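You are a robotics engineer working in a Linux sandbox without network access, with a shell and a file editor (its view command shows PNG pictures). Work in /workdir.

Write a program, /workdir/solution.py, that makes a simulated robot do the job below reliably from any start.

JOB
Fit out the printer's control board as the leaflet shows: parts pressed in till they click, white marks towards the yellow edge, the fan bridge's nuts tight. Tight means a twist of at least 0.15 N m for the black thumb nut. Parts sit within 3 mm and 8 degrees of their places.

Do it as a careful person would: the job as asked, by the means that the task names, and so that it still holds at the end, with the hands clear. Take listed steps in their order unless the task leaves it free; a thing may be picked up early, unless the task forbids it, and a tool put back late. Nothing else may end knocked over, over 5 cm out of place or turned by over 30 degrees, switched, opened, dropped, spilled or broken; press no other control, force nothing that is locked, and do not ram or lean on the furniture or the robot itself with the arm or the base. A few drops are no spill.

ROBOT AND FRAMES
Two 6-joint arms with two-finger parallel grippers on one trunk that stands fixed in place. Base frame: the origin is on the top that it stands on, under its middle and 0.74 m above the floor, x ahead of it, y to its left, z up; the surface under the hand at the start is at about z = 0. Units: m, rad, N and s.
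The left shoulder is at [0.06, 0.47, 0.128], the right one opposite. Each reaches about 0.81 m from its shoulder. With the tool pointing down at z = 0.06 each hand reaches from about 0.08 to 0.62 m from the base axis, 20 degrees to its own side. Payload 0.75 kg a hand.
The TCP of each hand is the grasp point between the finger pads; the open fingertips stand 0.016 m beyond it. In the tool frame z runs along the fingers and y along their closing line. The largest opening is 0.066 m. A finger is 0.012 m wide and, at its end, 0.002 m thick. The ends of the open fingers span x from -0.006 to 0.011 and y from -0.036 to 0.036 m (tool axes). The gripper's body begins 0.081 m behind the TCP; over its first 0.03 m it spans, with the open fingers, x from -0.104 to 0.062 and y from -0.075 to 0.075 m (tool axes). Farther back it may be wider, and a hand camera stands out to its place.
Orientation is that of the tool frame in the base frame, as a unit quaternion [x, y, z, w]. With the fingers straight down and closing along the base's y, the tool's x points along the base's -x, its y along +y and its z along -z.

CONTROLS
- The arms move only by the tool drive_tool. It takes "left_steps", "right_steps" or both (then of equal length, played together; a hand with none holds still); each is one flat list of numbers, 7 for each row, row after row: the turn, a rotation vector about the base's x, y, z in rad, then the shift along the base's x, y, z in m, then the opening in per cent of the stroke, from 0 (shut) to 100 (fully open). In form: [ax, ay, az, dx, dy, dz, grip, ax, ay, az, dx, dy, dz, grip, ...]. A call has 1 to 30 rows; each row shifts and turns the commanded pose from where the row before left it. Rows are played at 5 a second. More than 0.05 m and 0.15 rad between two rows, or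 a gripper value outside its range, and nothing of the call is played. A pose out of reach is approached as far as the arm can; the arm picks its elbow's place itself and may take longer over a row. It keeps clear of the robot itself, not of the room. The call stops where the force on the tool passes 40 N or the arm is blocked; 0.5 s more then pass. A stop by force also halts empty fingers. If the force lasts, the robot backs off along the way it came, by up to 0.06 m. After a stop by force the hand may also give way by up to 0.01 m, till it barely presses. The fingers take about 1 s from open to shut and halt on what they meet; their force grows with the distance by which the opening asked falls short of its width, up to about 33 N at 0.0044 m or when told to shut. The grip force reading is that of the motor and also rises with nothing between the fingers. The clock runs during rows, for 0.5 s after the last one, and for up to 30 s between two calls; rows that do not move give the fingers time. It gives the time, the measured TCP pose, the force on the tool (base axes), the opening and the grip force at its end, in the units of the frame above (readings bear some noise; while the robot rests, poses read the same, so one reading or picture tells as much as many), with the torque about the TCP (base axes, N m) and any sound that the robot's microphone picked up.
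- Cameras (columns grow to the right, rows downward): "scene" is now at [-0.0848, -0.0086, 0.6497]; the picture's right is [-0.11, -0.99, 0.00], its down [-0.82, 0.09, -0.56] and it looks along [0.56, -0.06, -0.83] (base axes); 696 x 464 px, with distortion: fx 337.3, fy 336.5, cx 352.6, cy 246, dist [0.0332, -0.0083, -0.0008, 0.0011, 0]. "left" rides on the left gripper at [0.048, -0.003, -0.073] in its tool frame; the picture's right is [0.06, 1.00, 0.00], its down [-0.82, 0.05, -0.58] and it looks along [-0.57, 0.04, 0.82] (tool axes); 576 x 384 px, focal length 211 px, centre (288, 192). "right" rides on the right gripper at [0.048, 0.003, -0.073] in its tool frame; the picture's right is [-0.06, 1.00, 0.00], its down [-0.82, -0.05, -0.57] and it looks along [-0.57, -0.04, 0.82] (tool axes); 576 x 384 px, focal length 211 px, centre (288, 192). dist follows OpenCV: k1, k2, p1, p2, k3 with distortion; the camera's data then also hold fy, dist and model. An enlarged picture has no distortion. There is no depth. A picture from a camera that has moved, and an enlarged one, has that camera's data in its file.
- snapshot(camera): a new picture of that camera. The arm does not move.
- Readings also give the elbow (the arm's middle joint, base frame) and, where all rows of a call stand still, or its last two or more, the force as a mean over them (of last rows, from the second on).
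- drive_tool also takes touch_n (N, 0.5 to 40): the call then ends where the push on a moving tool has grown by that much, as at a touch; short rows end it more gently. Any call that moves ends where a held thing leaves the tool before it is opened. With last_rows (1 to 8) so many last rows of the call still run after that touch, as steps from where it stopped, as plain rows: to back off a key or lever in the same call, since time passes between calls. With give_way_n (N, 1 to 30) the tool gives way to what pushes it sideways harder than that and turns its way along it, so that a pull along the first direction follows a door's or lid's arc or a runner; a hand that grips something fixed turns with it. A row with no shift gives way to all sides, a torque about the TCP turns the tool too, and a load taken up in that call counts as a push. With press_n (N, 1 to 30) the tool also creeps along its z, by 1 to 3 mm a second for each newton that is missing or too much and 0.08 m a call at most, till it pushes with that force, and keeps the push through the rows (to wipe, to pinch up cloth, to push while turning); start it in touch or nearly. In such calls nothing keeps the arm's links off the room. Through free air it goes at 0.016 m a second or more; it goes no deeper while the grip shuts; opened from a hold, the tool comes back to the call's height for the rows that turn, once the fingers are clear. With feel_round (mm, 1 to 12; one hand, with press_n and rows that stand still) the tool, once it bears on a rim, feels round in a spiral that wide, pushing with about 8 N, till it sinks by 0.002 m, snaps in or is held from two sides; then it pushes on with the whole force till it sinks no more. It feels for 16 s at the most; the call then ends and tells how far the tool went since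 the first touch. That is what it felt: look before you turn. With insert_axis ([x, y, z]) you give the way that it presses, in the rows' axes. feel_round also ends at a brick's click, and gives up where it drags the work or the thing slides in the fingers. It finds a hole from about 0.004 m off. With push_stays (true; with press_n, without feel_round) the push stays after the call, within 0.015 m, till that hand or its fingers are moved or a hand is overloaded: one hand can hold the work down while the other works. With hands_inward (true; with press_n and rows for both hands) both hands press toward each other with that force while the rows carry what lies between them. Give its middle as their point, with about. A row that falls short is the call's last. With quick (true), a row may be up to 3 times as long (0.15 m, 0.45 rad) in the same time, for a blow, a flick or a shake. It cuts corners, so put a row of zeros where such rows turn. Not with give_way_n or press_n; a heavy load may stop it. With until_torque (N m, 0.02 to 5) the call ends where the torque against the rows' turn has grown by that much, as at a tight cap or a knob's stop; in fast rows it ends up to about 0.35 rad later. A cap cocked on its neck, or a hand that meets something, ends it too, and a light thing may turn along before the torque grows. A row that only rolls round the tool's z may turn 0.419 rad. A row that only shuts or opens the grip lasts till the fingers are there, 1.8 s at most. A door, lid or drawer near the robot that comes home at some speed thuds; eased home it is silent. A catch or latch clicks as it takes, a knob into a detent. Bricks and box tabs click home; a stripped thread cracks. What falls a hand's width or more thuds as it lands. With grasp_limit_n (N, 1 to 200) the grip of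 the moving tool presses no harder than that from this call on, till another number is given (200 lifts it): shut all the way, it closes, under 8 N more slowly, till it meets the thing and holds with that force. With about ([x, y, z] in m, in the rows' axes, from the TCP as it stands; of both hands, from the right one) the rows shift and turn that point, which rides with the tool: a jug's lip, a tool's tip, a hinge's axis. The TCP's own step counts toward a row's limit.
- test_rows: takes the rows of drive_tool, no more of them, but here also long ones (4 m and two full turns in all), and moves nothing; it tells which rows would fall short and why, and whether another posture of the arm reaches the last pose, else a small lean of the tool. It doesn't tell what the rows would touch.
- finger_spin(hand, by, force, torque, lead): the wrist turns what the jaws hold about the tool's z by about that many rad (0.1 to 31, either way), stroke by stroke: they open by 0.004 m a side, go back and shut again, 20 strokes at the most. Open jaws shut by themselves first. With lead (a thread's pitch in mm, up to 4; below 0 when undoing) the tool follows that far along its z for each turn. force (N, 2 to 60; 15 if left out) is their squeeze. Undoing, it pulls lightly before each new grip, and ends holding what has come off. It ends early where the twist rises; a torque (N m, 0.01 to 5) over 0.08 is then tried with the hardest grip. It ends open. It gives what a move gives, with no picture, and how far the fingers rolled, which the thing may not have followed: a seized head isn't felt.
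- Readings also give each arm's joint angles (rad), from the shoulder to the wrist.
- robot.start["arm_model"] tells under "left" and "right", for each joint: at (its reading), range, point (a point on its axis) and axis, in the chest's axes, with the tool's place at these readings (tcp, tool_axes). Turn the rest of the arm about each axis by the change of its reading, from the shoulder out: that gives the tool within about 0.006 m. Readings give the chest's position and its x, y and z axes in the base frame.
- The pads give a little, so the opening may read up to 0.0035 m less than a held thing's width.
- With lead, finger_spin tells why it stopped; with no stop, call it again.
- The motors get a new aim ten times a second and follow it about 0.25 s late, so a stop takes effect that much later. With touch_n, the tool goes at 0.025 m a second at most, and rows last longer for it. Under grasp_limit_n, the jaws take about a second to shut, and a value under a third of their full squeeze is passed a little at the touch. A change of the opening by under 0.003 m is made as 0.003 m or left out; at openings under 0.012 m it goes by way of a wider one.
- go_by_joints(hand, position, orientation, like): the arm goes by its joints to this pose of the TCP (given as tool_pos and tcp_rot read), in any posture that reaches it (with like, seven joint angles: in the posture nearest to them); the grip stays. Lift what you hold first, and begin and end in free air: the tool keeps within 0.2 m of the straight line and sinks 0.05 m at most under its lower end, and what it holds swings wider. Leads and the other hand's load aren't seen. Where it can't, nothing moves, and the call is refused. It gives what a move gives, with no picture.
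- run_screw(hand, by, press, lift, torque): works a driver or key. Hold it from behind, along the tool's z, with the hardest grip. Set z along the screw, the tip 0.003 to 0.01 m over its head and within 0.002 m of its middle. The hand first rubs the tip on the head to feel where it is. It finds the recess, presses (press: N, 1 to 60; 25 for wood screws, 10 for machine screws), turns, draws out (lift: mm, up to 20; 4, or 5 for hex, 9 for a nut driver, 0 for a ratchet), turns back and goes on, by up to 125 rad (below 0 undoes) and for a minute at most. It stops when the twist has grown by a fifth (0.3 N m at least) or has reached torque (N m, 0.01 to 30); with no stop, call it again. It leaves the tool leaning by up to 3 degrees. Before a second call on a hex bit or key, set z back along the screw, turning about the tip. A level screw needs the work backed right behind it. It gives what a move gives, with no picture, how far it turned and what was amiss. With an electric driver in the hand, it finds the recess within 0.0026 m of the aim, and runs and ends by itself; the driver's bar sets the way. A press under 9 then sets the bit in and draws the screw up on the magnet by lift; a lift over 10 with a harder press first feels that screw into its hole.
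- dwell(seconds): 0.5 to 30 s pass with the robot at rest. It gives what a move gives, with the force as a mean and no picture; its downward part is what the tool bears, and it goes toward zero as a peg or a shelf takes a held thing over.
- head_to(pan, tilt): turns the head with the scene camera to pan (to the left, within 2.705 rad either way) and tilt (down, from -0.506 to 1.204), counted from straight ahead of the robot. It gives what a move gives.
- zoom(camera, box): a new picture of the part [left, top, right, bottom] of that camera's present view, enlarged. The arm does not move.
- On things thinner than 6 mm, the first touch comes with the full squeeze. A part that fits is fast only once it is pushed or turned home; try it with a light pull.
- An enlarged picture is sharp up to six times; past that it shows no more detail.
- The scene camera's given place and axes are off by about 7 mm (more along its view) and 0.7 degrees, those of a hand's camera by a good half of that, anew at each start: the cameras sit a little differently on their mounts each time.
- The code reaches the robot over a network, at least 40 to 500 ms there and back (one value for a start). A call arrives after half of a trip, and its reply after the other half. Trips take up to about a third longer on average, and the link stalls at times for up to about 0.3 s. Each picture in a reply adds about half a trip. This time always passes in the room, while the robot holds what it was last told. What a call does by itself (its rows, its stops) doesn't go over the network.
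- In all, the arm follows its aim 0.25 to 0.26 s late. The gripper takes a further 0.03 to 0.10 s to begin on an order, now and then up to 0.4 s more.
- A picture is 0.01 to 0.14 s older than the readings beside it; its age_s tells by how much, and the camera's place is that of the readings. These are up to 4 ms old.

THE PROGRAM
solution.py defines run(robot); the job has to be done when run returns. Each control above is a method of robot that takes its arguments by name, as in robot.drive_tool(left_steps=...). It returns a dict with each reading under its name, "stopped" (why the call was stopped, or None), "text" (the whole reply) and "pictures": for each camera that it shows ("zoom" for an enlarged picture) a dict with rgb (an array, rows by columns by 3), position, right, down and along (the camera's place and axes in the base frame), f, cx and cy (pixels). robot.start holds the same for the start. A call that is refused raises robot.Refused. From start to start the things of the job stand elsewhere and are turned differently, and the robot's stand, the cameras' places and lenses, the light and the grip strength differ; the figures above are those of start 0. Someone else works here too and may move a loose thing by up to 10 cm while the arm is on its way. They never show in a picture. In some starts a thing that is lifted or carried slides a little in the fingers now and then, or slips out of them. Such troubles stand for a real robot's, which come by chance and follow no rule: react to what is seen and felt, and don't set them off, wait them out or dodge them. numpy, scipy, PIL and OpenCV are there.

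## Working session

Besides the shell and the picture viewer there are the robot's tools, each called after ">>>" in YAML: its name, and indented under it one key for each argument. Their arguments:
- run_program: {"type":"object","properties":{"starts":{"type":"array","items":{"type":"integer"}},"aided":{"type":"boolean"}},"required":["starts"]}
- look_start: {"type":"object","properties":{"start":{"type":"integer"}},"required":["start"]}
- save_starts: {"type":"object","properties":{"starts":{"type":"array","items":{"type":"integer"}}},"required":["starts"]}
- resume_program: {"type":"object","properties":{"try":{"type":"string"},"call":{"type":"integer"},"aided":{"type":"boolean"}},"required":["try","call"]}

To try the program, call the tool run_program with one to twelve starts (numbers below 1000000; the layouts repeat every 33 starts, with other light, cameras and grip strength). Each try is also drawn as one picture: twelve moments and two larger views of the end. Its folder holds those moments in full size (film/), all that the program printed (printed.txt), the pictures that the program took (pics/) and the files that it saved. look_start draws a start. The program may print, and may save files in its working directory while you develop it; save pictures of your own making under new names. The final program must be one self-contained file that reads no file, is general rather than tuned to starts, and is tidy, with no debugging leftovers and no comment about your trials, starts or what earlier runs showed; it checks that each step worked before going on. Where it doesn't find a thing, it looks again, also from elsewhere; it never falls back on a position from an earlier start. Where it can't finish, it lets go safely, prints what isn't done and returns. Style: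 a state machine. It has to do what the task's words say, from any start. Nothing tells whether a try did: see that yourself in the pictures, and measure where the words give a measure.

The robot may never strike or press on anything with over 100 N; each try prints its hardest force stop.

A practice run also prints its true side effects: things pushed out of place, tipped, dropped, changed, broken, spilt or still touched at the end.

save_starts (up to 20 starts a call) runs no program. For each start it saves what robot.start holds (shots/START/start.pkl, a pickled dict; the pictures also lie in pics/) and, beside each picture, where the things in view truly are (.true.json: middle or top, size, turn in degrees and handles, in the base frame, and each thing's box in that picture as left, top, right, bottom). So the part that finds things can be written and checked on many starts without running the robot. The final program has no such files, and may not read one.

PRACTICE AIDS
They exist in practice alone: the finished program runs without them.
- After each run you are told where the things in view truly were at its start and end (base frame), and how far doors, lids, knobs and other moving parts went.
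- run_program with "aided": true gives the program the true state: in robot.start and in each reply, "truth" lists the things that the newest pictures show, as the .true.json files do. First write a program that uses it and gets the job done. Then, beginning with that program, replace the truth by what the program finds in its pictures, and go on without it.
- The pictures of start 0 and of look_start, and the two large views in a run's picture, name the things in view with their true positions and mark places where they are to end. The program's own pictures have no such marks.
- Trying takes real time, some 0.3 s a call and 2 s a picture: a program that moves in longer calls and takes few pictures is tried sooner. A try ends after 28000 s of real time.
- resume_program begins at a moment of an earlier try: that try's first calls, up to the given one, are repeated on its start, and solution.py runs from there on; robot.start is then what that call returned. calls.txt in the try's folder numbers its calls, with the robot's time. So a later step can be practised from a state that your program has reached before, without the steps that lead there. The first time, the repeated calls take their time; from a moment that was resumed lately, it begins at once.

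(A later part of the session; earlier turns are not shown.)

```bash
cd /workdir && cat src/30_vision.py
```

```text
# ---------------------------------------------------------------------------------------------
# Matching models to pictures
# ---------------------------------------------------------------------------------------------

def ramp(value, middle, width):
    return np.clip((value - middle) / width + 0.5, 0, 1)


def colour_maps(rgb):
    """For each colour, how much every pixel looks like it; in `rgb`, a lit white is about 1."""
    hue, saturation, value = cv2.split(cv2.cvtColor(np.ascontiguousarray(rgb, "f") + 0.02, cv2.COLOR_RGB2HSV))
    maps = [np.exp(-0.5 * (((hue - h + 180) % 360 - 180) / spread) ** 4 / 4) * ramp(saturation, least, 0.2)
            * ramp(value, 0.08, 0.06) for h, spread, least in HUES.values()]
    plain = 1 - ramp(saturation, 0.33, 0.2)
    dark = 1 - ramp(value, 0.52, 0.3)
    return np.array(maps + [dark * np.maximum(plain, 1 - ramp(value, 0.15, 0.1)),
                            plain * ramp(value, 0.3, 0.3), 0.5 + 0.2 * plain], "f")


class Picture:
    """A pinhole picture, balanced to white, with the pose of its camera in the base frame."""

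    def __init__(self, rgb, focal, centre, camera):
        self.rgb, self.focal, self.centre, self.camera = rgb, float(focal), np.array(centre, float), camera
        self.size = np.array(rgb.shape[1::-1])
        self._tone = None

    @classmethod
    def of(cls, shot, white):
        u, _, vt = np.linalg.svd(np.c_[shot["right"], shot["down"], shot["along"]])
        rgb = shot["rgb"]
        if "dist" in shot:
            lens = np.array([[shot["f"], 0, shot["cx"]], [0, shot["fy"], shot["cy"]], [0, 0, 1.0]])
            pinhole = lens.copy()
            pinhole[1, 1] = shot["f"]
            rgb = cv2.undistort(rgb, lens, np.array(shot["dist"], float), None, pinhole)
        return cls(rgb.astype("f") / np.asarray(white, "f"), shot["f"], (shot["cx"] - 0.5, shot["cy"] - 0.5),
                   pose(u @ vt, 1000 * np.array(shot["position"])))

    @property
    def tone(self):
        """The picture with its shadows lifted, for finding edges."""
        if self._tone is None:
            self._tone = cv2.GaussianBlur(np.sqrt(self.rgb + 0.02) * 230, (0, 0), 0.8)
        return self._tone

    def project(self, points):
        """Pixels of points in the camera's frame."""
        return self.focal * points[..., :2] / np.maximum(points[..., 2:], 1.0) + self.centre

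    def ray(self, pixel):
        pixel = np.asarray(pixel, float)
        return unit(np.concatenate([(pixel - self.centre) / self.focal, np.ones(pixel.shape[:-1] + (1,))], -1))

    def shows(self, points, margin=3):
        pixel = self.project(points)
        return (points[..., 2] > 15) & np.all((pixel >= margin) & (pixel <= self.size - 1 - margin), axis=-1)

    def scaled(self, factor):
        size = np.maximum(8, np.round(self.size * factor)).astype(int)
        factor = size[0] / self.size[0]
        rgb = cv2.resize(self.rgb, None, fx=factor, fy=factor, interpolation=cv2.INTER_AREA)
        return Picture(rgb, self.focal * factor, (self.centre + 0.5) * factor - 0.5, self.camera)

    def window(self, target, half_width, scale):
        """A square picture that looks straight at a point of the camera's frame, `scale` pixels to the mm."""
        focal, half = scale * norm(target), int(half_width * scale)
        source = self.scaled(1.5 * focal / self.focal) if focal < 0.6 * self.focal else self
        R = align(Z, target)
        lens = [np.array([[f, 0, c[0]], [0, f, c[1]], [0, 0, 1.0]])
                for f, c in ((source.focal, source.centre), (focal, (half, half)))]
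        rgb = cv2.warpPerspective(source.rgb, lens[0] @ R @ np.linalg.inv(lens[1]), (2 * half + 1,) * 2,
                                  flags=cv2.INTER_LINEAR | cv2.WARP_INVERSE_MAP, borderMode=cv2.BORDER_REPLICATE)
        return Picture(rgb, focal, (half, half), self.camera @ pose(R)), pose(R)


class Cues:
    """Maps that score a model's face points by their colour and its edge points by their direction."""
    BINS = 12

    def __init__(self, picture, surroundings=True):
        self.picture = picture
        likeness = colour_maps(picture.rgb)
        telling = 1.0
        if surroundings:
            cell = np.clip(np.sqrt(picture.rgb) * 17, 0, 19).astype(int) @ np.array([400, 20, 1])
            rim = np.ones(cell.shape, bool)
            rim[len(rim) // 7:-(len(rim) // 7), len(rim) // 7:-(len(rim) // 7)] = False
            telling = 1 / (1 + 150 * np.bincount(cell[rim], minlength=8000)[cell] / rim.sum())
        colour = likeness * telling - 0.7 * (1 - likeness)
        colour[COLOURS.index("metal")] = likeness[COLOURS.index("metal")] - 0.6
        tone = np.sqrt(picture.rgb + 0.02) * 230
        gx, gy = cv2.Sobel(tone, -1, 1, 0) / 8, cv2.Sobel(tone, -1, 0, 1) / 8
        xx, xy, yy = (np.einsum("ijk,ijk->ij", a, b) for a, b in ((gx, gx), (gx, gy), (gy, gy)))
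        total = xx + yy + 1e-6
        strength = total / (total + 40)
        edges = []
        for a in np.arange(self.BINS) * np.pi / self.BINS:
            s, c = np.float32(np.sin(a)), np.float32(np.cos(a))
            share = (xx * s * s - 2 * xy * s * c + yy * c * c) / total
            share *= share
            edges.append(strength * share * share - 0.22)
        self.sharp = np.concatenate([colour, edges]).astype("f")
        self._blurred = {}

    def maps(self, blur):
        if blur not in self._blurred:
            maps = np.array([cv2.GaussianBlur(m, (0, 0), blur) for m in self.sharp])
            maps[len(COLOURS):] = (maps[len(COLOURS):] + 0.22) * np.sqrt(max(1.0, blur)) - 0.22
            maps[:, [0, -1]], maps[:, :, [0, -1]] = 0, 0
            self._blurred[blur] = maps
        return self._blurred[blur]

    def layers(self, colours, directions):
        """Map index of face points with these colours, then of edge points with these directions."""
        bins = np.round(directions * self.BINS / np.pi).astype(int) % self.BINS + len(COLOURS)
        return np.concatenate([np.broadcast_to(colours, bins.shape[:-1] + colours.shape[-1:]), bins], -1)

    def lookup(self, blur, layers, u, v):
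        maps = self.maps(blur)
        _, rows, columns = maps.shape
        u, v = np.clip(u + 0.5, 0, columns - 1).astype(np.int32), np.clip(v + 0.5, 0, rows - 1).astype(np.int32)
        return maps.ravel().take((layers * (rows * columns)).astype(np.int32) + v * columns + u)

    def scorer(self, T, sight):
        """A function that scores small moves (turns about a pivot, shifts) of the model at pose T."""
        picture = self.picture
        edge = carry(T, sight.edge)
        along = picture.project(edge + sight.tangent @ T[:3, :3].T) - picture.project(edge)
        layers = self.layers(sight.colour, np.arctan2(along[:, 1], along[:, 0]))
        points = np.vstack([carry(T, sight.face), edge])
        weight = np.r_[np.full(len(sight.face), sight.face_area), EDGE_WORTH * sight.edge_weight].astype("f")

        def score(steps, pivot, blur):
            R = Rotation.from_rotvec(steps[:, :3]).as_matrix().astype("f")
            moved = R @ (points - pivot).T.astype("f") + (pivot + steps[:, 3:]).astype("f")[:, :, None]
            scale = np.float32(picture.focal) / np.maximum(moved[:, 2], 1)
            u, v = (moved[:, k] * scale + np.float32(picture.centre[k]) for k in (0, 1))
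            return self.lookup(blur, layers, u, v) @ weight / weight.sum(), float(weight.sum())

        return score


EDGE_WORTH = 4.0  # mm2 of matching face that one mm of matching edge is worth


@dataclass
class Fit:
    """A model's pose in a camera's frame, with the evidence for it."""
    pose: np.ndarray
    edges: float = 0.0      # share of its visible edges that the picture has
    colour: float = 0.0     # share of its visible faces that have their colour
    score: float = 0.0      # evidence in all, to rank poses of one model in one picture
    seen: float = 0.0       # mm of visible edge
    information: np.ndarray = field(default_factory=lambda: np.zeros((6, 6)))

    @property
    def good(self):
        return self.edges > 0.42 and self.colour > 0.55 and self.seen > 20

    @property
    def covariance(self):
        """Of the turn about the fit's pivot and of the shift, in the model's axes."""
        return np.linalg.inv(self.information + np.diag([4.0] * 3 + [1e-3] * 3))


class Matcher:
    """Fits one shape to one picture. `hidden` are (shape, pose in the camera's frame) that may cover it."""

    def __init__(self, picture, shape, near, hidden=(), margin=10.0):
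        self.picture, self.shape, self.hidden = picture, shape, hidden
        self.large = shape.radius > 60
        if self.large:
            self.coarse, self.to_coarse = picture.scaled(min(1.0, 260 / picture.size[0])), np.eye(4)
        else:
            self.coarse, from_coarse = picture.window(near, shape.radius + margin, 2.0)
            self.to_coarse = inverse(from_coarse)
        self.cues = Cues(self.coarse, surroundings=not self.large)

    def sight(self, T, faces, edges):
        eye = inverse(T)[:3, 3]

        def wanted(points):
            points = carry(T, points)
            keep = self.picture.shows(points)
            for shape, place in self.hidden:
                k = np.flatnonzero(keep & shape_may_cover(shape, place, points))
                if len(k):
                    keep[k] = shape.cast(inverse(place)[:3, 3], points[k] @ place[:3, :3])[0] > 0.995
            return keep

        if self.large:
            distance = norm(carry(T, self.shape.middle))
            low, high = [(self.picture.size * s - self.picture.centre) / self.picture.focal * distance for s in (0, 1)]
            corners = carry(T, self.shape.hull)
            if corners[:, 2].min() > 15:
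                spread = corners[:, :2] / corners[:, 2:] * distance
                low, high = np.maximum(low, spread.min(0)), np.minimum(high, spread.max(0))
            rays, area = ray_grid(low, np.maximum(high, low + 1), distance, 2 * faces, T[:3, :3].T)
        else:
            rays, area = self.shape.rays_from(eye, faces)
        return self.shape.sight(eye, rays, area, wanted, edges)

    def search(self, T, pivot, spread, rounds=(2.0, 2.0, 1.2, 1.2, 0.7), count=150):
        """Seeks the best pose near T. `spread` is the doubt in turn about the pivot and in shift."""
        sight = self.sight(T, 260, 320)
        if len(sight.edge) < 8:
            return T
        start = self.to_coarse @ T
        score, centre = self.cues.scorer(start, sight), carry(start, pivot)
        root = twice(start) @ spread
        pixel = norm(centre) / self.coarse.focal
        reach = np.sqrt((root[3:5] ** 2).sum(1)).max()
        mean, scatter = np.zeros(6), np.eye(6)
        if reach > 2 * pixel:
            line = np.linspace(-2.5, 2.5, int(np.clip(5 * reach / (2 * pixel), 5, 31)) | 1)
            across = np.linalg.svd(root[3:5])[2][:2]
            tries = np.array(list(itertools.product(line, line))) @ across
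            mean = tries[np.argmax(score(tries @ root.T, centre, rounds[0])[0] - 0.004 * (tries ** 2).sum(1))]
            scatter -= across.T @ across * (1 - min(1.0, 2.5 * pixel / reach))
        for blur in rounds:
            tries = mean + RANDOM.normal(size=(count, 6)) @ scatter.T
            tries[0] = mean
            order = np.argsort(0.002 * (tries ** 2).sum(1) - score(tries @ root.T, centre, blur)[0])
            best, weight = tries[order[:count // 10]], np.linspace(2, 0.2, count // 10)
            drift = best - mean
            mean = weight @ best / weight.sum()
            scatter = np.linalg.cholesky(0.75 * (drift.T * weight) @ drift / weight.sum() + 0.2 * scatter @ scatter.T
                                         + 1e-6 * np.eye(6))
        return inverse(self.to_coarse) @ nudge(root @ mean, centre) @ start

    def edge_offsets(self, T, sight, reach):
        """Seeks each edge point's edge across its direction: the normals, offsets in pixels and contrasts."""
        picture, points = self.picture, carry(T, sight.edge)
        pixel = picture.project(points)
        along = unit(picture.project(points + 0.1 * sight.tangent @ T[:3, :3].T) - pixel)
        normal = np.c_[-along[:, 1], along[:, 0]]
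        step = max(0.6, reach / 9)
        offsets = np.arange(-int(reach / step) - 2, int(reach / step) + 3) * step
        line = (pixel[:, None] + offsets[None, :, None] * normal[:, None]).astype("f")
        stride = max(1.3, 0.25 * picture.focal / points[:, 2].mean())
        profiles = [cv2.remap(picture.tone, line + (s * stride * along[:, None]).astype("f"), None, cv2.INTER_LINEAR,
                              borderMode=cv2.BORDER_REPLICATE) for s in (-1, 0, 1)]
        mean = sum(profiles) / 3
        rise, aslant = (mean[:, 2:] - mean[:, :-2]) / (2 * step), (profiles[2] - profiles[0])[:, 1:-1] / (2 * stride)
        contrast = np.sqrt(np.einsum("ijk,ijk->ij", rise, rise))
        clean = contrast - 1.5 * np.sqrt(np.einsum("ijk,ijk->ij", aslant, aslant))
        offsets = offsets[1:-1]
        peak = (contrast[:, 1:-1] >= contrast[:, :-2]) & (contrast[:, 1:-1] >= contrast[:, 2:])
        merit = peak * np.sqrt(np.clip(clean[:, 1:-1], 0, 25)) * np.exp(-(offsets[1:-1] / reach) ** 2)
        row, k = np.arange(len(pixel)), merit.argmax(1) + 1
        a, b, c = contrast[row, k - 1], contrast[row, k], contrast[row, k + 1]
        offset = offsets[k] + step * np.clip(0.5 * (a - c) / (a - 2 * b + c - 1e-6), -0.5, 0.5)
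        return normal, offset, np.where(merit.max(1) > 0, clean[row, k], 0) * picture.shows(points)

    def jacobian(self, T, points, normal, pivot):
        """Pixels that edge points move along their normals per turn about the pivot and shift, in model axes."""
        seen = carry(T, points)
        depth = seen[:, 2:]
        pull = self.picture.focal * np.c_[normal / depth, -(normal * seen[:, :2]).sum(1)[:, None] / depth ** 2]
        pull = pull @ T[:3, :3]
        return np.c_[np.cross(points - pivot, pull), pull]

    def refine(self, T, pivot, spread, prior=None, reaches=(1.2, 0.7, 0.4), most=700):
        """Draws the model's edges onto the picture's. `reaches` are in mm; the pose `prior` holds it lightly."""
        prior = T if prior is None else prior
        hold = np.linalg.inv(spread @ spread.T)
        scale = self.picture.focal / norm(carry(T, pivot))
        sight = None
        for n, reach in enumerate(reaches):
            if n % 2 == 0:
                sight = self.sight(T, 300 if n >= len(reaches) - 2 else 1, most)
            if len(sight.edge) < 8:
                return Fit(T)
            reach = max(reach * scale, 1.5 + reach * 1.5)
            for _ in range(2):
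                normal, offset, contrast = self.edge_offsets(T, sight, reach)
                J = self.jacobian(T, sight.edge, normal, pivot)
                found = np.clip((contrast - 0.7) / 2.5, 0, 1)
                trust = found * sight.edge_weight / (3 * max(1.0, 0.12 * scale) ** 2)
                back, step = gap(np.eye(4), inverse(T) @ prior, pivot), np.zeros(6)
                for width in (0.6, 0.35, 0.22, 0.22):
                    weight = trust / (1 + ((offset - J @ step) / (width * reach)) ** 2) ** 2
                    information = (J.T * weight) @ J
                    step = np.linalg.solve(information + hold, (J.T * weight) @ offset + hold @ back)
                T = T @ nudge(step, pivot)
        match = found * np.exp(-0.5 * ((offset - J @ step) / max(0.7, 0.14 * scale)) ** 2)
        pixel = self.coarse.project(carry(self.to_coarse @ T, sight.face))
        colour = self.cues.lookup(0.7, sight.colour, pixel[:, 0], pixel[:, 1])
        length = sight.edge_weight.sum()
        return Fit(T, float(match @ sight.edge_weight / length), float(np.mean(colour > -0.2)) if len(colour) else 0.0,
                   float(colour.sum() * sight.face_area + EDGE_WORTH * (match - 0.35) @ sight.edge_weight),
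                   float(length), information)

    def track(self, T, spread, pivot=None, tries=3, enough=0.7):
        """The best fit near the expected pose T."""
        pivot = self.shape.middle if pivot is None else pivot
        fits = [self.refine(T, pivot, spread)]
        for _ in range(tries):
            if len(fits) > 1 and max(fits, key=lambda fit: fit.score).edges > enough:
                break
            fits.append(self.refine(self.search(T, pivot, spread), pivot, spread, T))
        return max(fits, key=lambda fit: fit.score)

    def templates(self, distance):
        """The shape as seen from all round: per view its orientation, flat points, colours, directions, weights."""
        key = 170.0 if distance < 350 else 750.0
        if key not in self.shape.templates:
            views = []
            for k in np.arange(110) + 0.5:
                height, bearing = 1 - k / 55, k * 2.399963
                flat = np.sqrt(1 - height ** 2)
                R = facing([flat * np.cos(bearing), flat * np.sin(bearing), height]).T
                eye = self.shape.middle - key * R[2]
                sight = self.shape.sight(eye, *self.shape.rays_from(eye, 70), most=150)
                local = (np.vstack([sight.face, sight.edge]) - eye) @ R.T
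                along = sight.tangent @ R.T
                weight = np.r_[np.full(len(sight.face), sight.face_area), EDGE_WORTH * sight.edge_weight]
                views.append((R, (key * (local[:, 0] + 1j * local[:, 1]) / local[:, 2]).astype("F"), sight.colour,
                              np.arctan2(along[:, 1], along[:, 0]), weight.astype("f")))
            self.shape.templates[key] = views
        return self.shape.templates[key]

    def recognise(self, symmetry, slack=2.0, keep=10):
        """Fits the shape, in any orientation, to what lies in the middle of the window. The best come first."""
        distance = self.coarse.focal / 2.0
        rolls = np.arange(24) * np.pi / 12
        line = np.arange(-slack, slack + 0.1, 2.0)
        shifts = (line[:, None] + 1j * line).ravel().astype("F")
        guesses = []
        for R, flat, colours, directions, weight in self.templates(distance):
            body = colours == np.bincount(colours).argmax()
            offset = flat[:len(colours)][body].mean()
            spots = 2.0 * (np.exp(1j * rolls).astype("F")[:, None, None] * (flat - offset) + shifts[:, None])
            layers = self.cues.layers(colours, directions + rolls[:, None])[:, None]
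            half = np.float32(self.coarse.centre[0])
            scores = self.cues.lookup(2.0, layers, spots.real + half, spots.imag + half) @ weight
            for k in np.argsort(-scores.max(1))[:3]:
                at = shifts[scores[k].argmax()] - np.exp(1j * rolls[k]) * offset
                guesses.append((scores[k].max(), turn(rolls[k] * Z) @ R, [at.real, at.imag, distance]))
        chosen = []
        for _, R, at in sorted(guesses, key=lambda guess: -guess[0]):
            T = inverse(self.to_coarse) @ pose(R, at) @ shift(-self.shape.middle)
            if all(angle_between(T @ S, other) > 28 * DEG for other in chosen for S in symmetry):
                chosen.append(T)
                if len(chosen) == keep:
                    break
        return chosen


def patch_near(picture, colour, near, reach):
    """The middle of the largest patch of a colour near a point of the camera's frame, and its area."""
    window, from_window = picture.window(near, reach, 2.0)
    mask = cv2.GaussianBlur(Cues(window).sharp[COLOURS.index(colour)], (0, 0), 1.5) > 0.1
    count, _, stats, middles = cv2.connectedComponentsWithStats(mask.astype("u1"))
    if count < 2:
        return near, 0.0
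    k = 1 + np.argmax(stats[1:, 4] * np.exp(-((middles[1:] - window.centre) ** 2).sum(1) / 2 / 24 ** 2))
    return from_window[:3, :3] @ window.ray(middles[k]) * norm(near), stats[k, 4] / 4


def locate(picture, kind, near, hidden):
    """The best fit of a kind of part, in any orientation, at a patch of its colour."""
    shape, fits = kind.shape, []
    matcher = Matcher(picture, shape, near, hidden)
    for T in matcher.recognise(kind.symmetry):
        spread = doubt(0.16, 1.5, T, 0.04 * norm(near))
        T = matcher.search(T, shape.middle, spread, (2.0, 1.2, 1.2, 0.7), 100)
        fits.append(matcher.refine(T, shape.middle, spread, most=400))
    fits = sorted(fits, key=lambda fit: -fit.score)[:2]
    guesses = [fit.pose @ S for fit in fits for S in (np.eye(4), kind.flip) if S is not None]
    fits += [matcher.track(T, doubt(0.07, 1.0, T, 0.03 * norm(near)), tries=1) for T in guesses]
    return max(fits, key=lambda fit: fit.score)


def shape_may_cover(shape, place, points):
    """Whether the rays to these points of the camera's frame pass the shape's bounding sphere."""
    middle = carry(place, shape.middle)
    rays = unit(points)
    return np.linalg.norm(middle - (rays @ middle)[:, None] * rays, axis=1) < shape.radius


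def doubt(angle, distance, T=None, depth=None):
    """Spread of a pose in model axes; with `depth`, that is the doubt along the camera's line of sight."""
    spread = np.diag([angle] * 3 + [distance] * 3).astype(float)
    if depth is not None:
        ray = unit(inverse(T)[:3, 3])
        spread[3:, 3:] += (depth - distance) * np.outer(ray, ray)
    return spread
```

```bash
cd /workdir && cat src/35_things.py src/40_kinematics.py
```

```text
# ---------------------------------------------------------------------------------------------
# The things of the job, as the leaflet shows them
# ---------------------------------------------------------------------------------------------
# The board's frame has its origin in the middle of its top, x away from the yellow edge and y to the left.
# A part's frame is parallel to that when the part is fitted, with its origin on the socket's mouth.

HALF_TURN = pose(turn(np.pi * Z))


@dataclass
class Grip:
    """Two parallel faces to pinch: the closing axis, and the box between them."""
    axis: int
    low: tuple
    high: tuple
    cost: float = 0.0


@dataclass(eq=False)
class Kind:
    name: str
    colour: str
    shape: Shape        # how it looks
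    body: Shape         # the room that it takes
    grips: list
    symmetry: list
    top: tuple = None   # where a fingertip presses it home
    flip: np.ndarray = None  # a turn after which it looks nearly, but not quite, the same

    @property
    def stem(self):
        """How far it reaches into its socket."""
        return -self.shape.low[2]


def header(axis, count, apart):
    """Two rows of pins along the x or y axis, each in a black strip."""
    def oriented(along, across, z, colour):
        return block(*((along, across) if axis == 0 else (across, along)), z, colour)

    solids = []
    for row in (-apart / 2, apart / 2):
        solids.append(oriented(2.54 * count - 0.05, about(row, 2.4), (0, 2.4), "black"))
        solids += [oriented(about(2.54 * (k - (count - 1) / 2), 0.64), about(row, 0.64), (-6.05, 0), "gold")
                   for k in range(count)]
    return solids


def driver(colour):
    card, sink = block(21.45, 15.45, (2.4, 4.1), colour, 0.3), (-4.15, 9.75)
    looks = [card, block(sink, 12.9, (4.1, 6.5), colour), block((-10, -6.6), 8.8, (4.1, 5.25), "white")]
    looks += [block(sink, about(3.567 * (k - 1.5), 2.2), (6.5, 16.9), colour) for k in range(4)]
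    body = [block(21.45, 15.45, (0, 4.1), colour), block(sink, 12.9, (4.1, 16.9), colour),
            block(18.5, 13.4, (-6.05, 0), colour)]
    grips = [Grip(1, (-4.15, -6.45, 7), (9.75, 6.45, 16.9)), Grip(0, (-4.15, -6.45, 7), (9.75, 6.45, 16.9), 0.3),
             Grip(0, (-10.7, -7.7, 0.5), (10.7, 7.7, 4.1), 0.2), Grip(1, (-10.7, -7.7, 0.5), (10.7, 7.7, 4.1), 0.2)]
    return Kind(f"{colour} driver", colour, Shape(looks + header(0, 8, 12.7), 0.8), Shape(body, 2), grips,
                [np.eye(4)], (1, 0, 16.9), HALF_TURN)


def module(name, colour, length, pins, fittings):
    looks = [block(20.6, length, (2.4, 4), colour, 0.3), block((-7.2, -3.8), 16, (4, 5.5), "white")]
    body = [block(20.6, length, (0, 4), colour), block(12, 11, (4, 7), colour),
            block(15.9, 2.54 * pins - 1.9, (-6.05, 0), colour)]
    box = (-10.3, -length / 2, 0.5), (10.3, length / 2, 4)
    return Kind(name, colour, Shape(looks + fittings + header(1, pins, 15.24), 0.8), Shape(body, 2),
                [Grip(0, *box, 0.2), Grip(1, *box)], [np.eye(4)], (0, 0, 7), HALF_TURN)


def relay():
    case = block(16, 22, (0, 24), "black", 0.9)
    blades = [block(7, about(y, 1), (-8.3, 0), "gold") for y in (-6.1, 6.1)]
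    box = (-8, -11, 0), (8, 11, 24)
    return Kind("relay", "black", Shape([case] + blades, 0.8), Shape([case, block(7, 13.2, (-8.3, 0), "gold")], 2),
                [Grip(0, *box), Grip(1, *box)], [np.eye(4), HALF_TURN], (0, 0, 24))


def fuse(name, colour):
    looks = [block(18.5, 4.5, (0, 10.8), colour, 0.5), block(19, 5.2, (10.8, 12.3), colour, 0.4)]
    looks += [block(about(x, 5.1), 0.7, (-6.5, 0), "metal") for x in (-4.6, 4.6)]
    body = [block(18.5, 4.5, (0, 12.3), colour), block(14.3, 0.7, (-6.5, 0), colour)]
    box = (-9.25, -2.25, 0), (9.25, 2.25, 12.3)
    return Kind(f"{name} fuse", colour, Shape(looks, 0.8), Shape(body, 2), [Grip(0, *box), Grip(1, *box)],
                [np.eye(4), HALF_TURN], (0, 0, 12.3))


def terminal_block(colour, ways):
    width = 7.6 * ways - 0.2
    body = [block(12.8, width, (0, 14.9), colour, 0.6), block(6.9, width - 4, (-8, 0), colour, 0.5)]
    looks = [block((-6.3, -3.9), width - 2.6, (14.9, 16), "white")]
    looks += [column(2, 7.6 * (k - (ways - 1) / 2), 2.4, (14.8, 15), "metal", 10) for k in range(ways)]
    box = (-6.4, -width / 2, 0), (6.4, width / 2, 14.9)
    return Kind(f"{colour} terminal block", colour, Shape(body + looks, 0.8), Shape(body, 2),
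                [Grip(0, *box), Grip(1, *box)], [np.eye(4)], (0, 0, 14.9), HALF_TURN)


def stick():
    solids = [block(17, 7.6, (0, 31.5), "teal", 1.6), block(8.4, 2.5, (-6.5, 0), "metal", 0.5)]
    box = (-8.5, -3.8, 1), (8.5, 3.8, 30.5)
    return Kind("stick", "teal", Shape(solids, 0.8), Shape(solids, 2), [Grip(0, *box), Grip(1, *box)],
                [np.eye(4), HALF_TURN], (0, 0, 31.5))


def bridge():
    solids = [block(46, 216, (0, 4), "white")] + [block(40, about(y, 40), (4, 14), "black", 0.3) for y in (-30, 30)]
    marks = [column(0, y, 8, (14, 14.1), "white") for y in (-30, 30)] + [column(0, y, 3.3, (4, 4.1), "metal") for y in (-95, 95)]
    return Kind("fan bridge", "black", Shape(solids + marks, 1.5), Shape(solids, 4), [Grip(0, (-23, -7, 0), (23, 7, 4))],
                [np.eye(4), HALF_TURN])


def thumb_nut():
    section = [(x, y, z) for y in (-2.3, 2.3) for z, reach in ((0, 11.8), (12.6, 11.8), (14, 10.2)) for x in (-reach, reach)]
    ribs = [(np.array(section) @ turn(k * np.pi / 5 * Z).T, "black", 0.0) for k in range(5)]
    rings = [column(0, 0, 10.5, (0, 14), "black", 20), column(0, 0, 6, (-0.05, 14.05), "gold", 20), column(0, 0, 3.9, (-0.1, 14.1), "black", 10)]
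    return Kind("thumb nut", "black", Shape(ribs + rings, 1.0), Shape([column(0, 0, 11.9, (0, 14), "black", 20)], 3),
                [Grip(1, (-4, -11.9, 0), (4, 11.9, 12.6)), Grip(2, (-9, -9, 0), (9, 9, 14), 0.3)],
                [pose(turn(k * np.pi / 5 * Z)) for k in range(10)], flip=pose(turn(np.pi * X), 14 * Z))


DRIVERS = {colour: driver(colour) for colour in ("blue", "gold", "red")}
PROCESSOR = module("processor", "blue", 43.6, 16, [block(11.8, 10.8, (4, 7.05), "black"),
                                                   block(8.4, (14.5, 21.3), (4, 7.05), "metal", 0.3),
                                                   block(8.6, about(-14, 3.5), (4, 6.1), "metal", 0.5)])
WIRELESS = module("wireless module", "purple", 25.8, 9, [block(12, 11, (4, 7), "metal", 0.3)])
STICK, RELAY, BRIDGE, NUT = stick(), relay(), bridge(), thumb_nut()
FUSES = [fuse("red", "red"), fuse("blue", "blue"), fuse("yellow", "gold")]
GREEN_BLOCK, ORANGE_BLOCK = terminal_block("green", 2), terminal_block("orange", 3)

BOARD_HEIGHT = 63.0
POSTS = [np.array([44.0, y, 33.0]) for y in (95, -95)]


def board_shapes():
    """The board as it looks, the room that it takes on its power supply, and the fittings on it."""
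    def socket(x, y, depth, width, height, colour):
        return block(about(x, depth), about(y, width), (0, height), colour)

    sockets = [socket(44, 32 * k + row, 22.24, 4.85, 8.34, colour) for row in (-6.35, 6.35)
               for k, colour in zip(range(2, -3, -1), ("blue", "blue", "gold", "gold", "red"))]
    sockets += [socket(row, y, 4.75, length, 7.91, "black") for row in (-7.6, 7.6) for y, length in ((48, 42.35), (-3, 24.58))]
    sockets += [socket(0, y, 18, 24, 9.67, "white") for y in (-44, -81)] + [socket(0, 92, 12.43, 6.7, 8.64, "metal")]
    sockets += [socket(-44, y, 20.82, 7.51, 8.59, "black") for y in (90, 68, 46)]
    sockets += [socket(-44, y, 11.48, width, 9.13, "black") for y, width in ((16, 15.74), (-13, 15.74), (-47, 23.34), (-84, 23.34))]
    posts = [solid for x, y, top in POSTS for solid in (column(x, y, 6, (0, top), "metal", 6),
                                                        column(x, y, 2.96, (top, 45), "metal", 16))]
    plate = [block((-61.1, 69.7), 211.8, (-2.5, 0), "board"), block((-61.1, 71.5), 217.6, (-5, -2.49), "black"),
             block((-68.4, -61.1), 217.6, (-9.7, 0), "gold")]
    supply = block((-68.4, 71.5), 217.6, (-BOARD_HEIGHT, 0), "metal")
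    return Shape(plate + sockets + posts, 2), Shape([supply] + sockets + posts, 3), Shape(plate[2:] + sockets + posts, 20)


BOARD, BOARD_BODY, FITTINGS = board_shapes()
MAT = Shape([block((-143, 141), 732, (-BOARD_HEIGHT, 8 - BOARD_HEIGHT), "white")], 3)
HOLDERS = Shape([block(about(-91.8, 25.5), about(y, 12.3), (-55, -49), "white") for y in (-156, -196, -236)]
                + [block(about(-31.5, 18.4), about(y, width), (-55, -47.3), "white")
                   for y, width in ((-156, 22.5), (-211, 22.5), (-266, 30.4), (-321, 30.4))]
                + [block(about(-90, 19.6), about(-301, 13.7), (-55, -48.5), "white")], 3)

# What goes where, in the leaflet's order.
PLAN = ([(DRIVERS[colour], (44, y, 8.34)) for colour, y in zip(("blue", "blue", "gold", "gold", "red"), range(64, -65, -32))]
        + [(PROCESSOR, (0, 48, 7.91)), (WIRELESS, (0, -3, 7.91))]
        + [(STICK, (0, 92, 8.64)), (RELAY, (0, -44, 9.67)), (RELAY, (0, -81, 9.67))]
        + [(kind, (-44, y, 8.59)) for kind, y in zip(FUSES, (90, 68, 46))]
        + [(kind, (-44, y, 9.13)) for kind, y in ((GREEN_BLOCK, 16), (GREEN_BLOCK, -13), (ORANGE_BLOCK, -47), (ORANGE_BLOCK, -84))]
        + [(BRIDGE, (44, 0, 33))] + [(NUT, post + 4 * Z) for post in POSTS])


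# ---------------------------------------------------------------------------------------------
# The gripper
# ---------------------------------------------------------------------------------------------

TIP = np.array([3.2, 0.0, 16.0])  # middle of the fingertips, in the tool's frame
FULL_OPENING = 66.0


def finger(side):
    """One finger of the shut gripper, as two solids between sections (z, x from, x to, y from, y to)."""
    tip, waist = (16, -1.8, 8.2, 0, 1.6), (-24, -16.2, 16.7, 4.05, 18.8)
    rear = [waist, (-45, -24, 29, 6, 28), (-54, -27, 31, 7, 28), (-63, -24, 26, 7.9, 28)]
    return [(np.array([[x, side * y, z] for z, *span in sections for x in span[:2] for y in span[2:]], float), "black", 0.0)
            for sections in ([tip, waist], rear)]


FINGERS = {side: Shape(finger(side), 2) for side in (-1, 1)}
PALM = Shape([block((-22, 24), 150, (-111, -80), "black"), block((-22, 24), 122, (-80, -63), "black"),
              block((22, 70), 22, (-94, -68), "black"), block((-112, -22), 50, (-150, -92), "black"),
              block((-30, 26), 72, (-200, -111), "black")], 8)


def finger_places(opening):
    """Both fingers with their poses in the tool's frame."""
    return [(shape, shift(side * opening / 2 * Y)) for side, shape in FINGERS.items()]
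# ---------------------------------------------------------------------------------------------
# Kinematics
# ---------------------------------------------------------------------------------------------

SHOULDERS = {"left": np.array([60.0, 470.0, 128.0]), "right": np.array([60.0, -470.0, 128.0])}
UPPER_ARM, UPPER_BEND, FOREARM, WRIST_TO_TCP = 305.85, 0.196, 300.0, 199.7
# Joints: waist, shoulder, elbow, forearm roll, wrist pitch, wrist roll. The wrist never passes straight.
JOINT_LOW = np.array([-2.6, -1.6, 0.25, -2.9, 0.3, -2.9])
JOINT_HIGH = np.array([2.6, 1.15, 2.95, 2.9, 2.1, 2.9])
JOINT_AXES = (2, 1, 1, 2, 1, 2)
DOWN = np.diag([-1.0, 1.0, -1.0])


def spin(axis, angle):
    """Rotation matrices about one of the three axes, for an array of angles."""
    angle = np.asarray(angle, float)
    R = np.zeros(angle.shape + (3, 3))
    a, b = (axis + 1) % 3, (axis + 2) % 3
    R[..., axis, axis] = 1
    R[..., a, a] = R[..., b, b] = np.cos(angle)
    R[..., b, a] = np.sin(angle)
    R[..., a, b] = -R[..., b, a]
    return R


def links(hand, joints):
    """Poses of the six links, each at its joint, and of the tool; for an array of postures."""
    joints = np.asarray(joints, float)
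    T = np.broadcast_to(shift(SHOULDERS[hand]), joints.shape[:-1] + (4, 4))
    lengths = {2: UPPER_ARM * np.array([np.sin(UPPER_BEND), 0, np.cos(UPPER_BEND)]), 3: FOREARM * Z}
    chain = []
    for k, axis in enumerate(JOINT_AXES):
        step = np.broadcast_to(shift(lengths.get(k, 0)), T.shape).copy()
        step[..., :3, :3] = spin(axis, joints[..., k])
        T = T @ step
        chain.append(T)
    return chain + [T @ shift(WRIST_TO_TCP * Z)]


def forward(hand, joints):
    return links(hand, joints)[-1]


def backward(hand, T):
    """Joints for an array of tool poses; an arm that would have to be longer is stretched straight."""
    R = T[..., :3, :3]
    wrist = T[..., :3, 3] - WRIST_TO_TCP * R[..., 2] - SHOULDERS[hand]
    out, span = np.hypot(wrist[..., 0], wrist[..., 1]), np.linalg.norm(wrist, axis=-1)
    waist = np.arctan2(wrist[..., 1], wrist[..., 0])
    bend = np.arccos(np.clip((span ** 2 - UPPER_ARM ** 2 - FOREARM ** 2) / (2 * UPPER_ARM * FOREARM), -1, 1))
    lean = np.arctan2(out, wrist[..., 2]) - np.arctan2(FOREARM * np.sin(bend), UPPER_ARM + FOREARM * np.cos(bend))
    W = np.swapaxes(spin(2, waist) @ spin(1, lean + bend), -1, -2) @ R
    return np.stack([waist, lean - UPPER_BEND, bend + UPPER_BEND, np.arctan2(W[..., 1, 2], W[..., 0, 2]),
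                     np.arccos(np.clip(W[..., 2, 2], -1, 1)), np.arctan2(W[..., 2, 1], -W[..., 2, 0])], -1)


def leeway(joints):
    """How far the joint nearest to its limit is from it; below zero, the posture is out of range."""
    return np.minimum(joints - JOINT_LOW, JOINT_HIGH - joints).min(-1)


def joint_effects(hand, joints, point):
    """Turn, and shift of a point that rides on the tool, per rad of each joint (one column each)."""
    chain = links(hand, joints)
    axes = np.array([T[:3, axis] for T, axis in zip(chain, JOINT_AXES)])
    return np.c_[axes, np.cross(axes, point - np.array([T[:3, 3] for T in chain[:6]]))].T


def gravity_loads(hand, joints):
    """Torque of the arm's weight about each joint, in N m."""
    chain = links(hand, joints)
    weights = [(1, (30, 0, 200), 8.0), (2, (0, 0, 140), 7.0), (4, (0, 0, 40), 2.0), (5, (-12, 0, 85), 7.0)]
    loads = np.zeros(np.shape(joints))
    for link, middle, newtons in weights:
        at = chain[link][..., :3, :3] @ np.array(middle, float) + chain[link][..., :3, 3]
        for k in range(1, link + 1):
            reach, axis = (at - chain[k][..., :3, 3]) / 1000, chain[k][..., :3, JOINT_AXES[k]]
            loads[..., k] += newtons * (reach[..., 0] * axis[..., 1] - reach[..., 1] * axis[..., 0])
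    return loads
```

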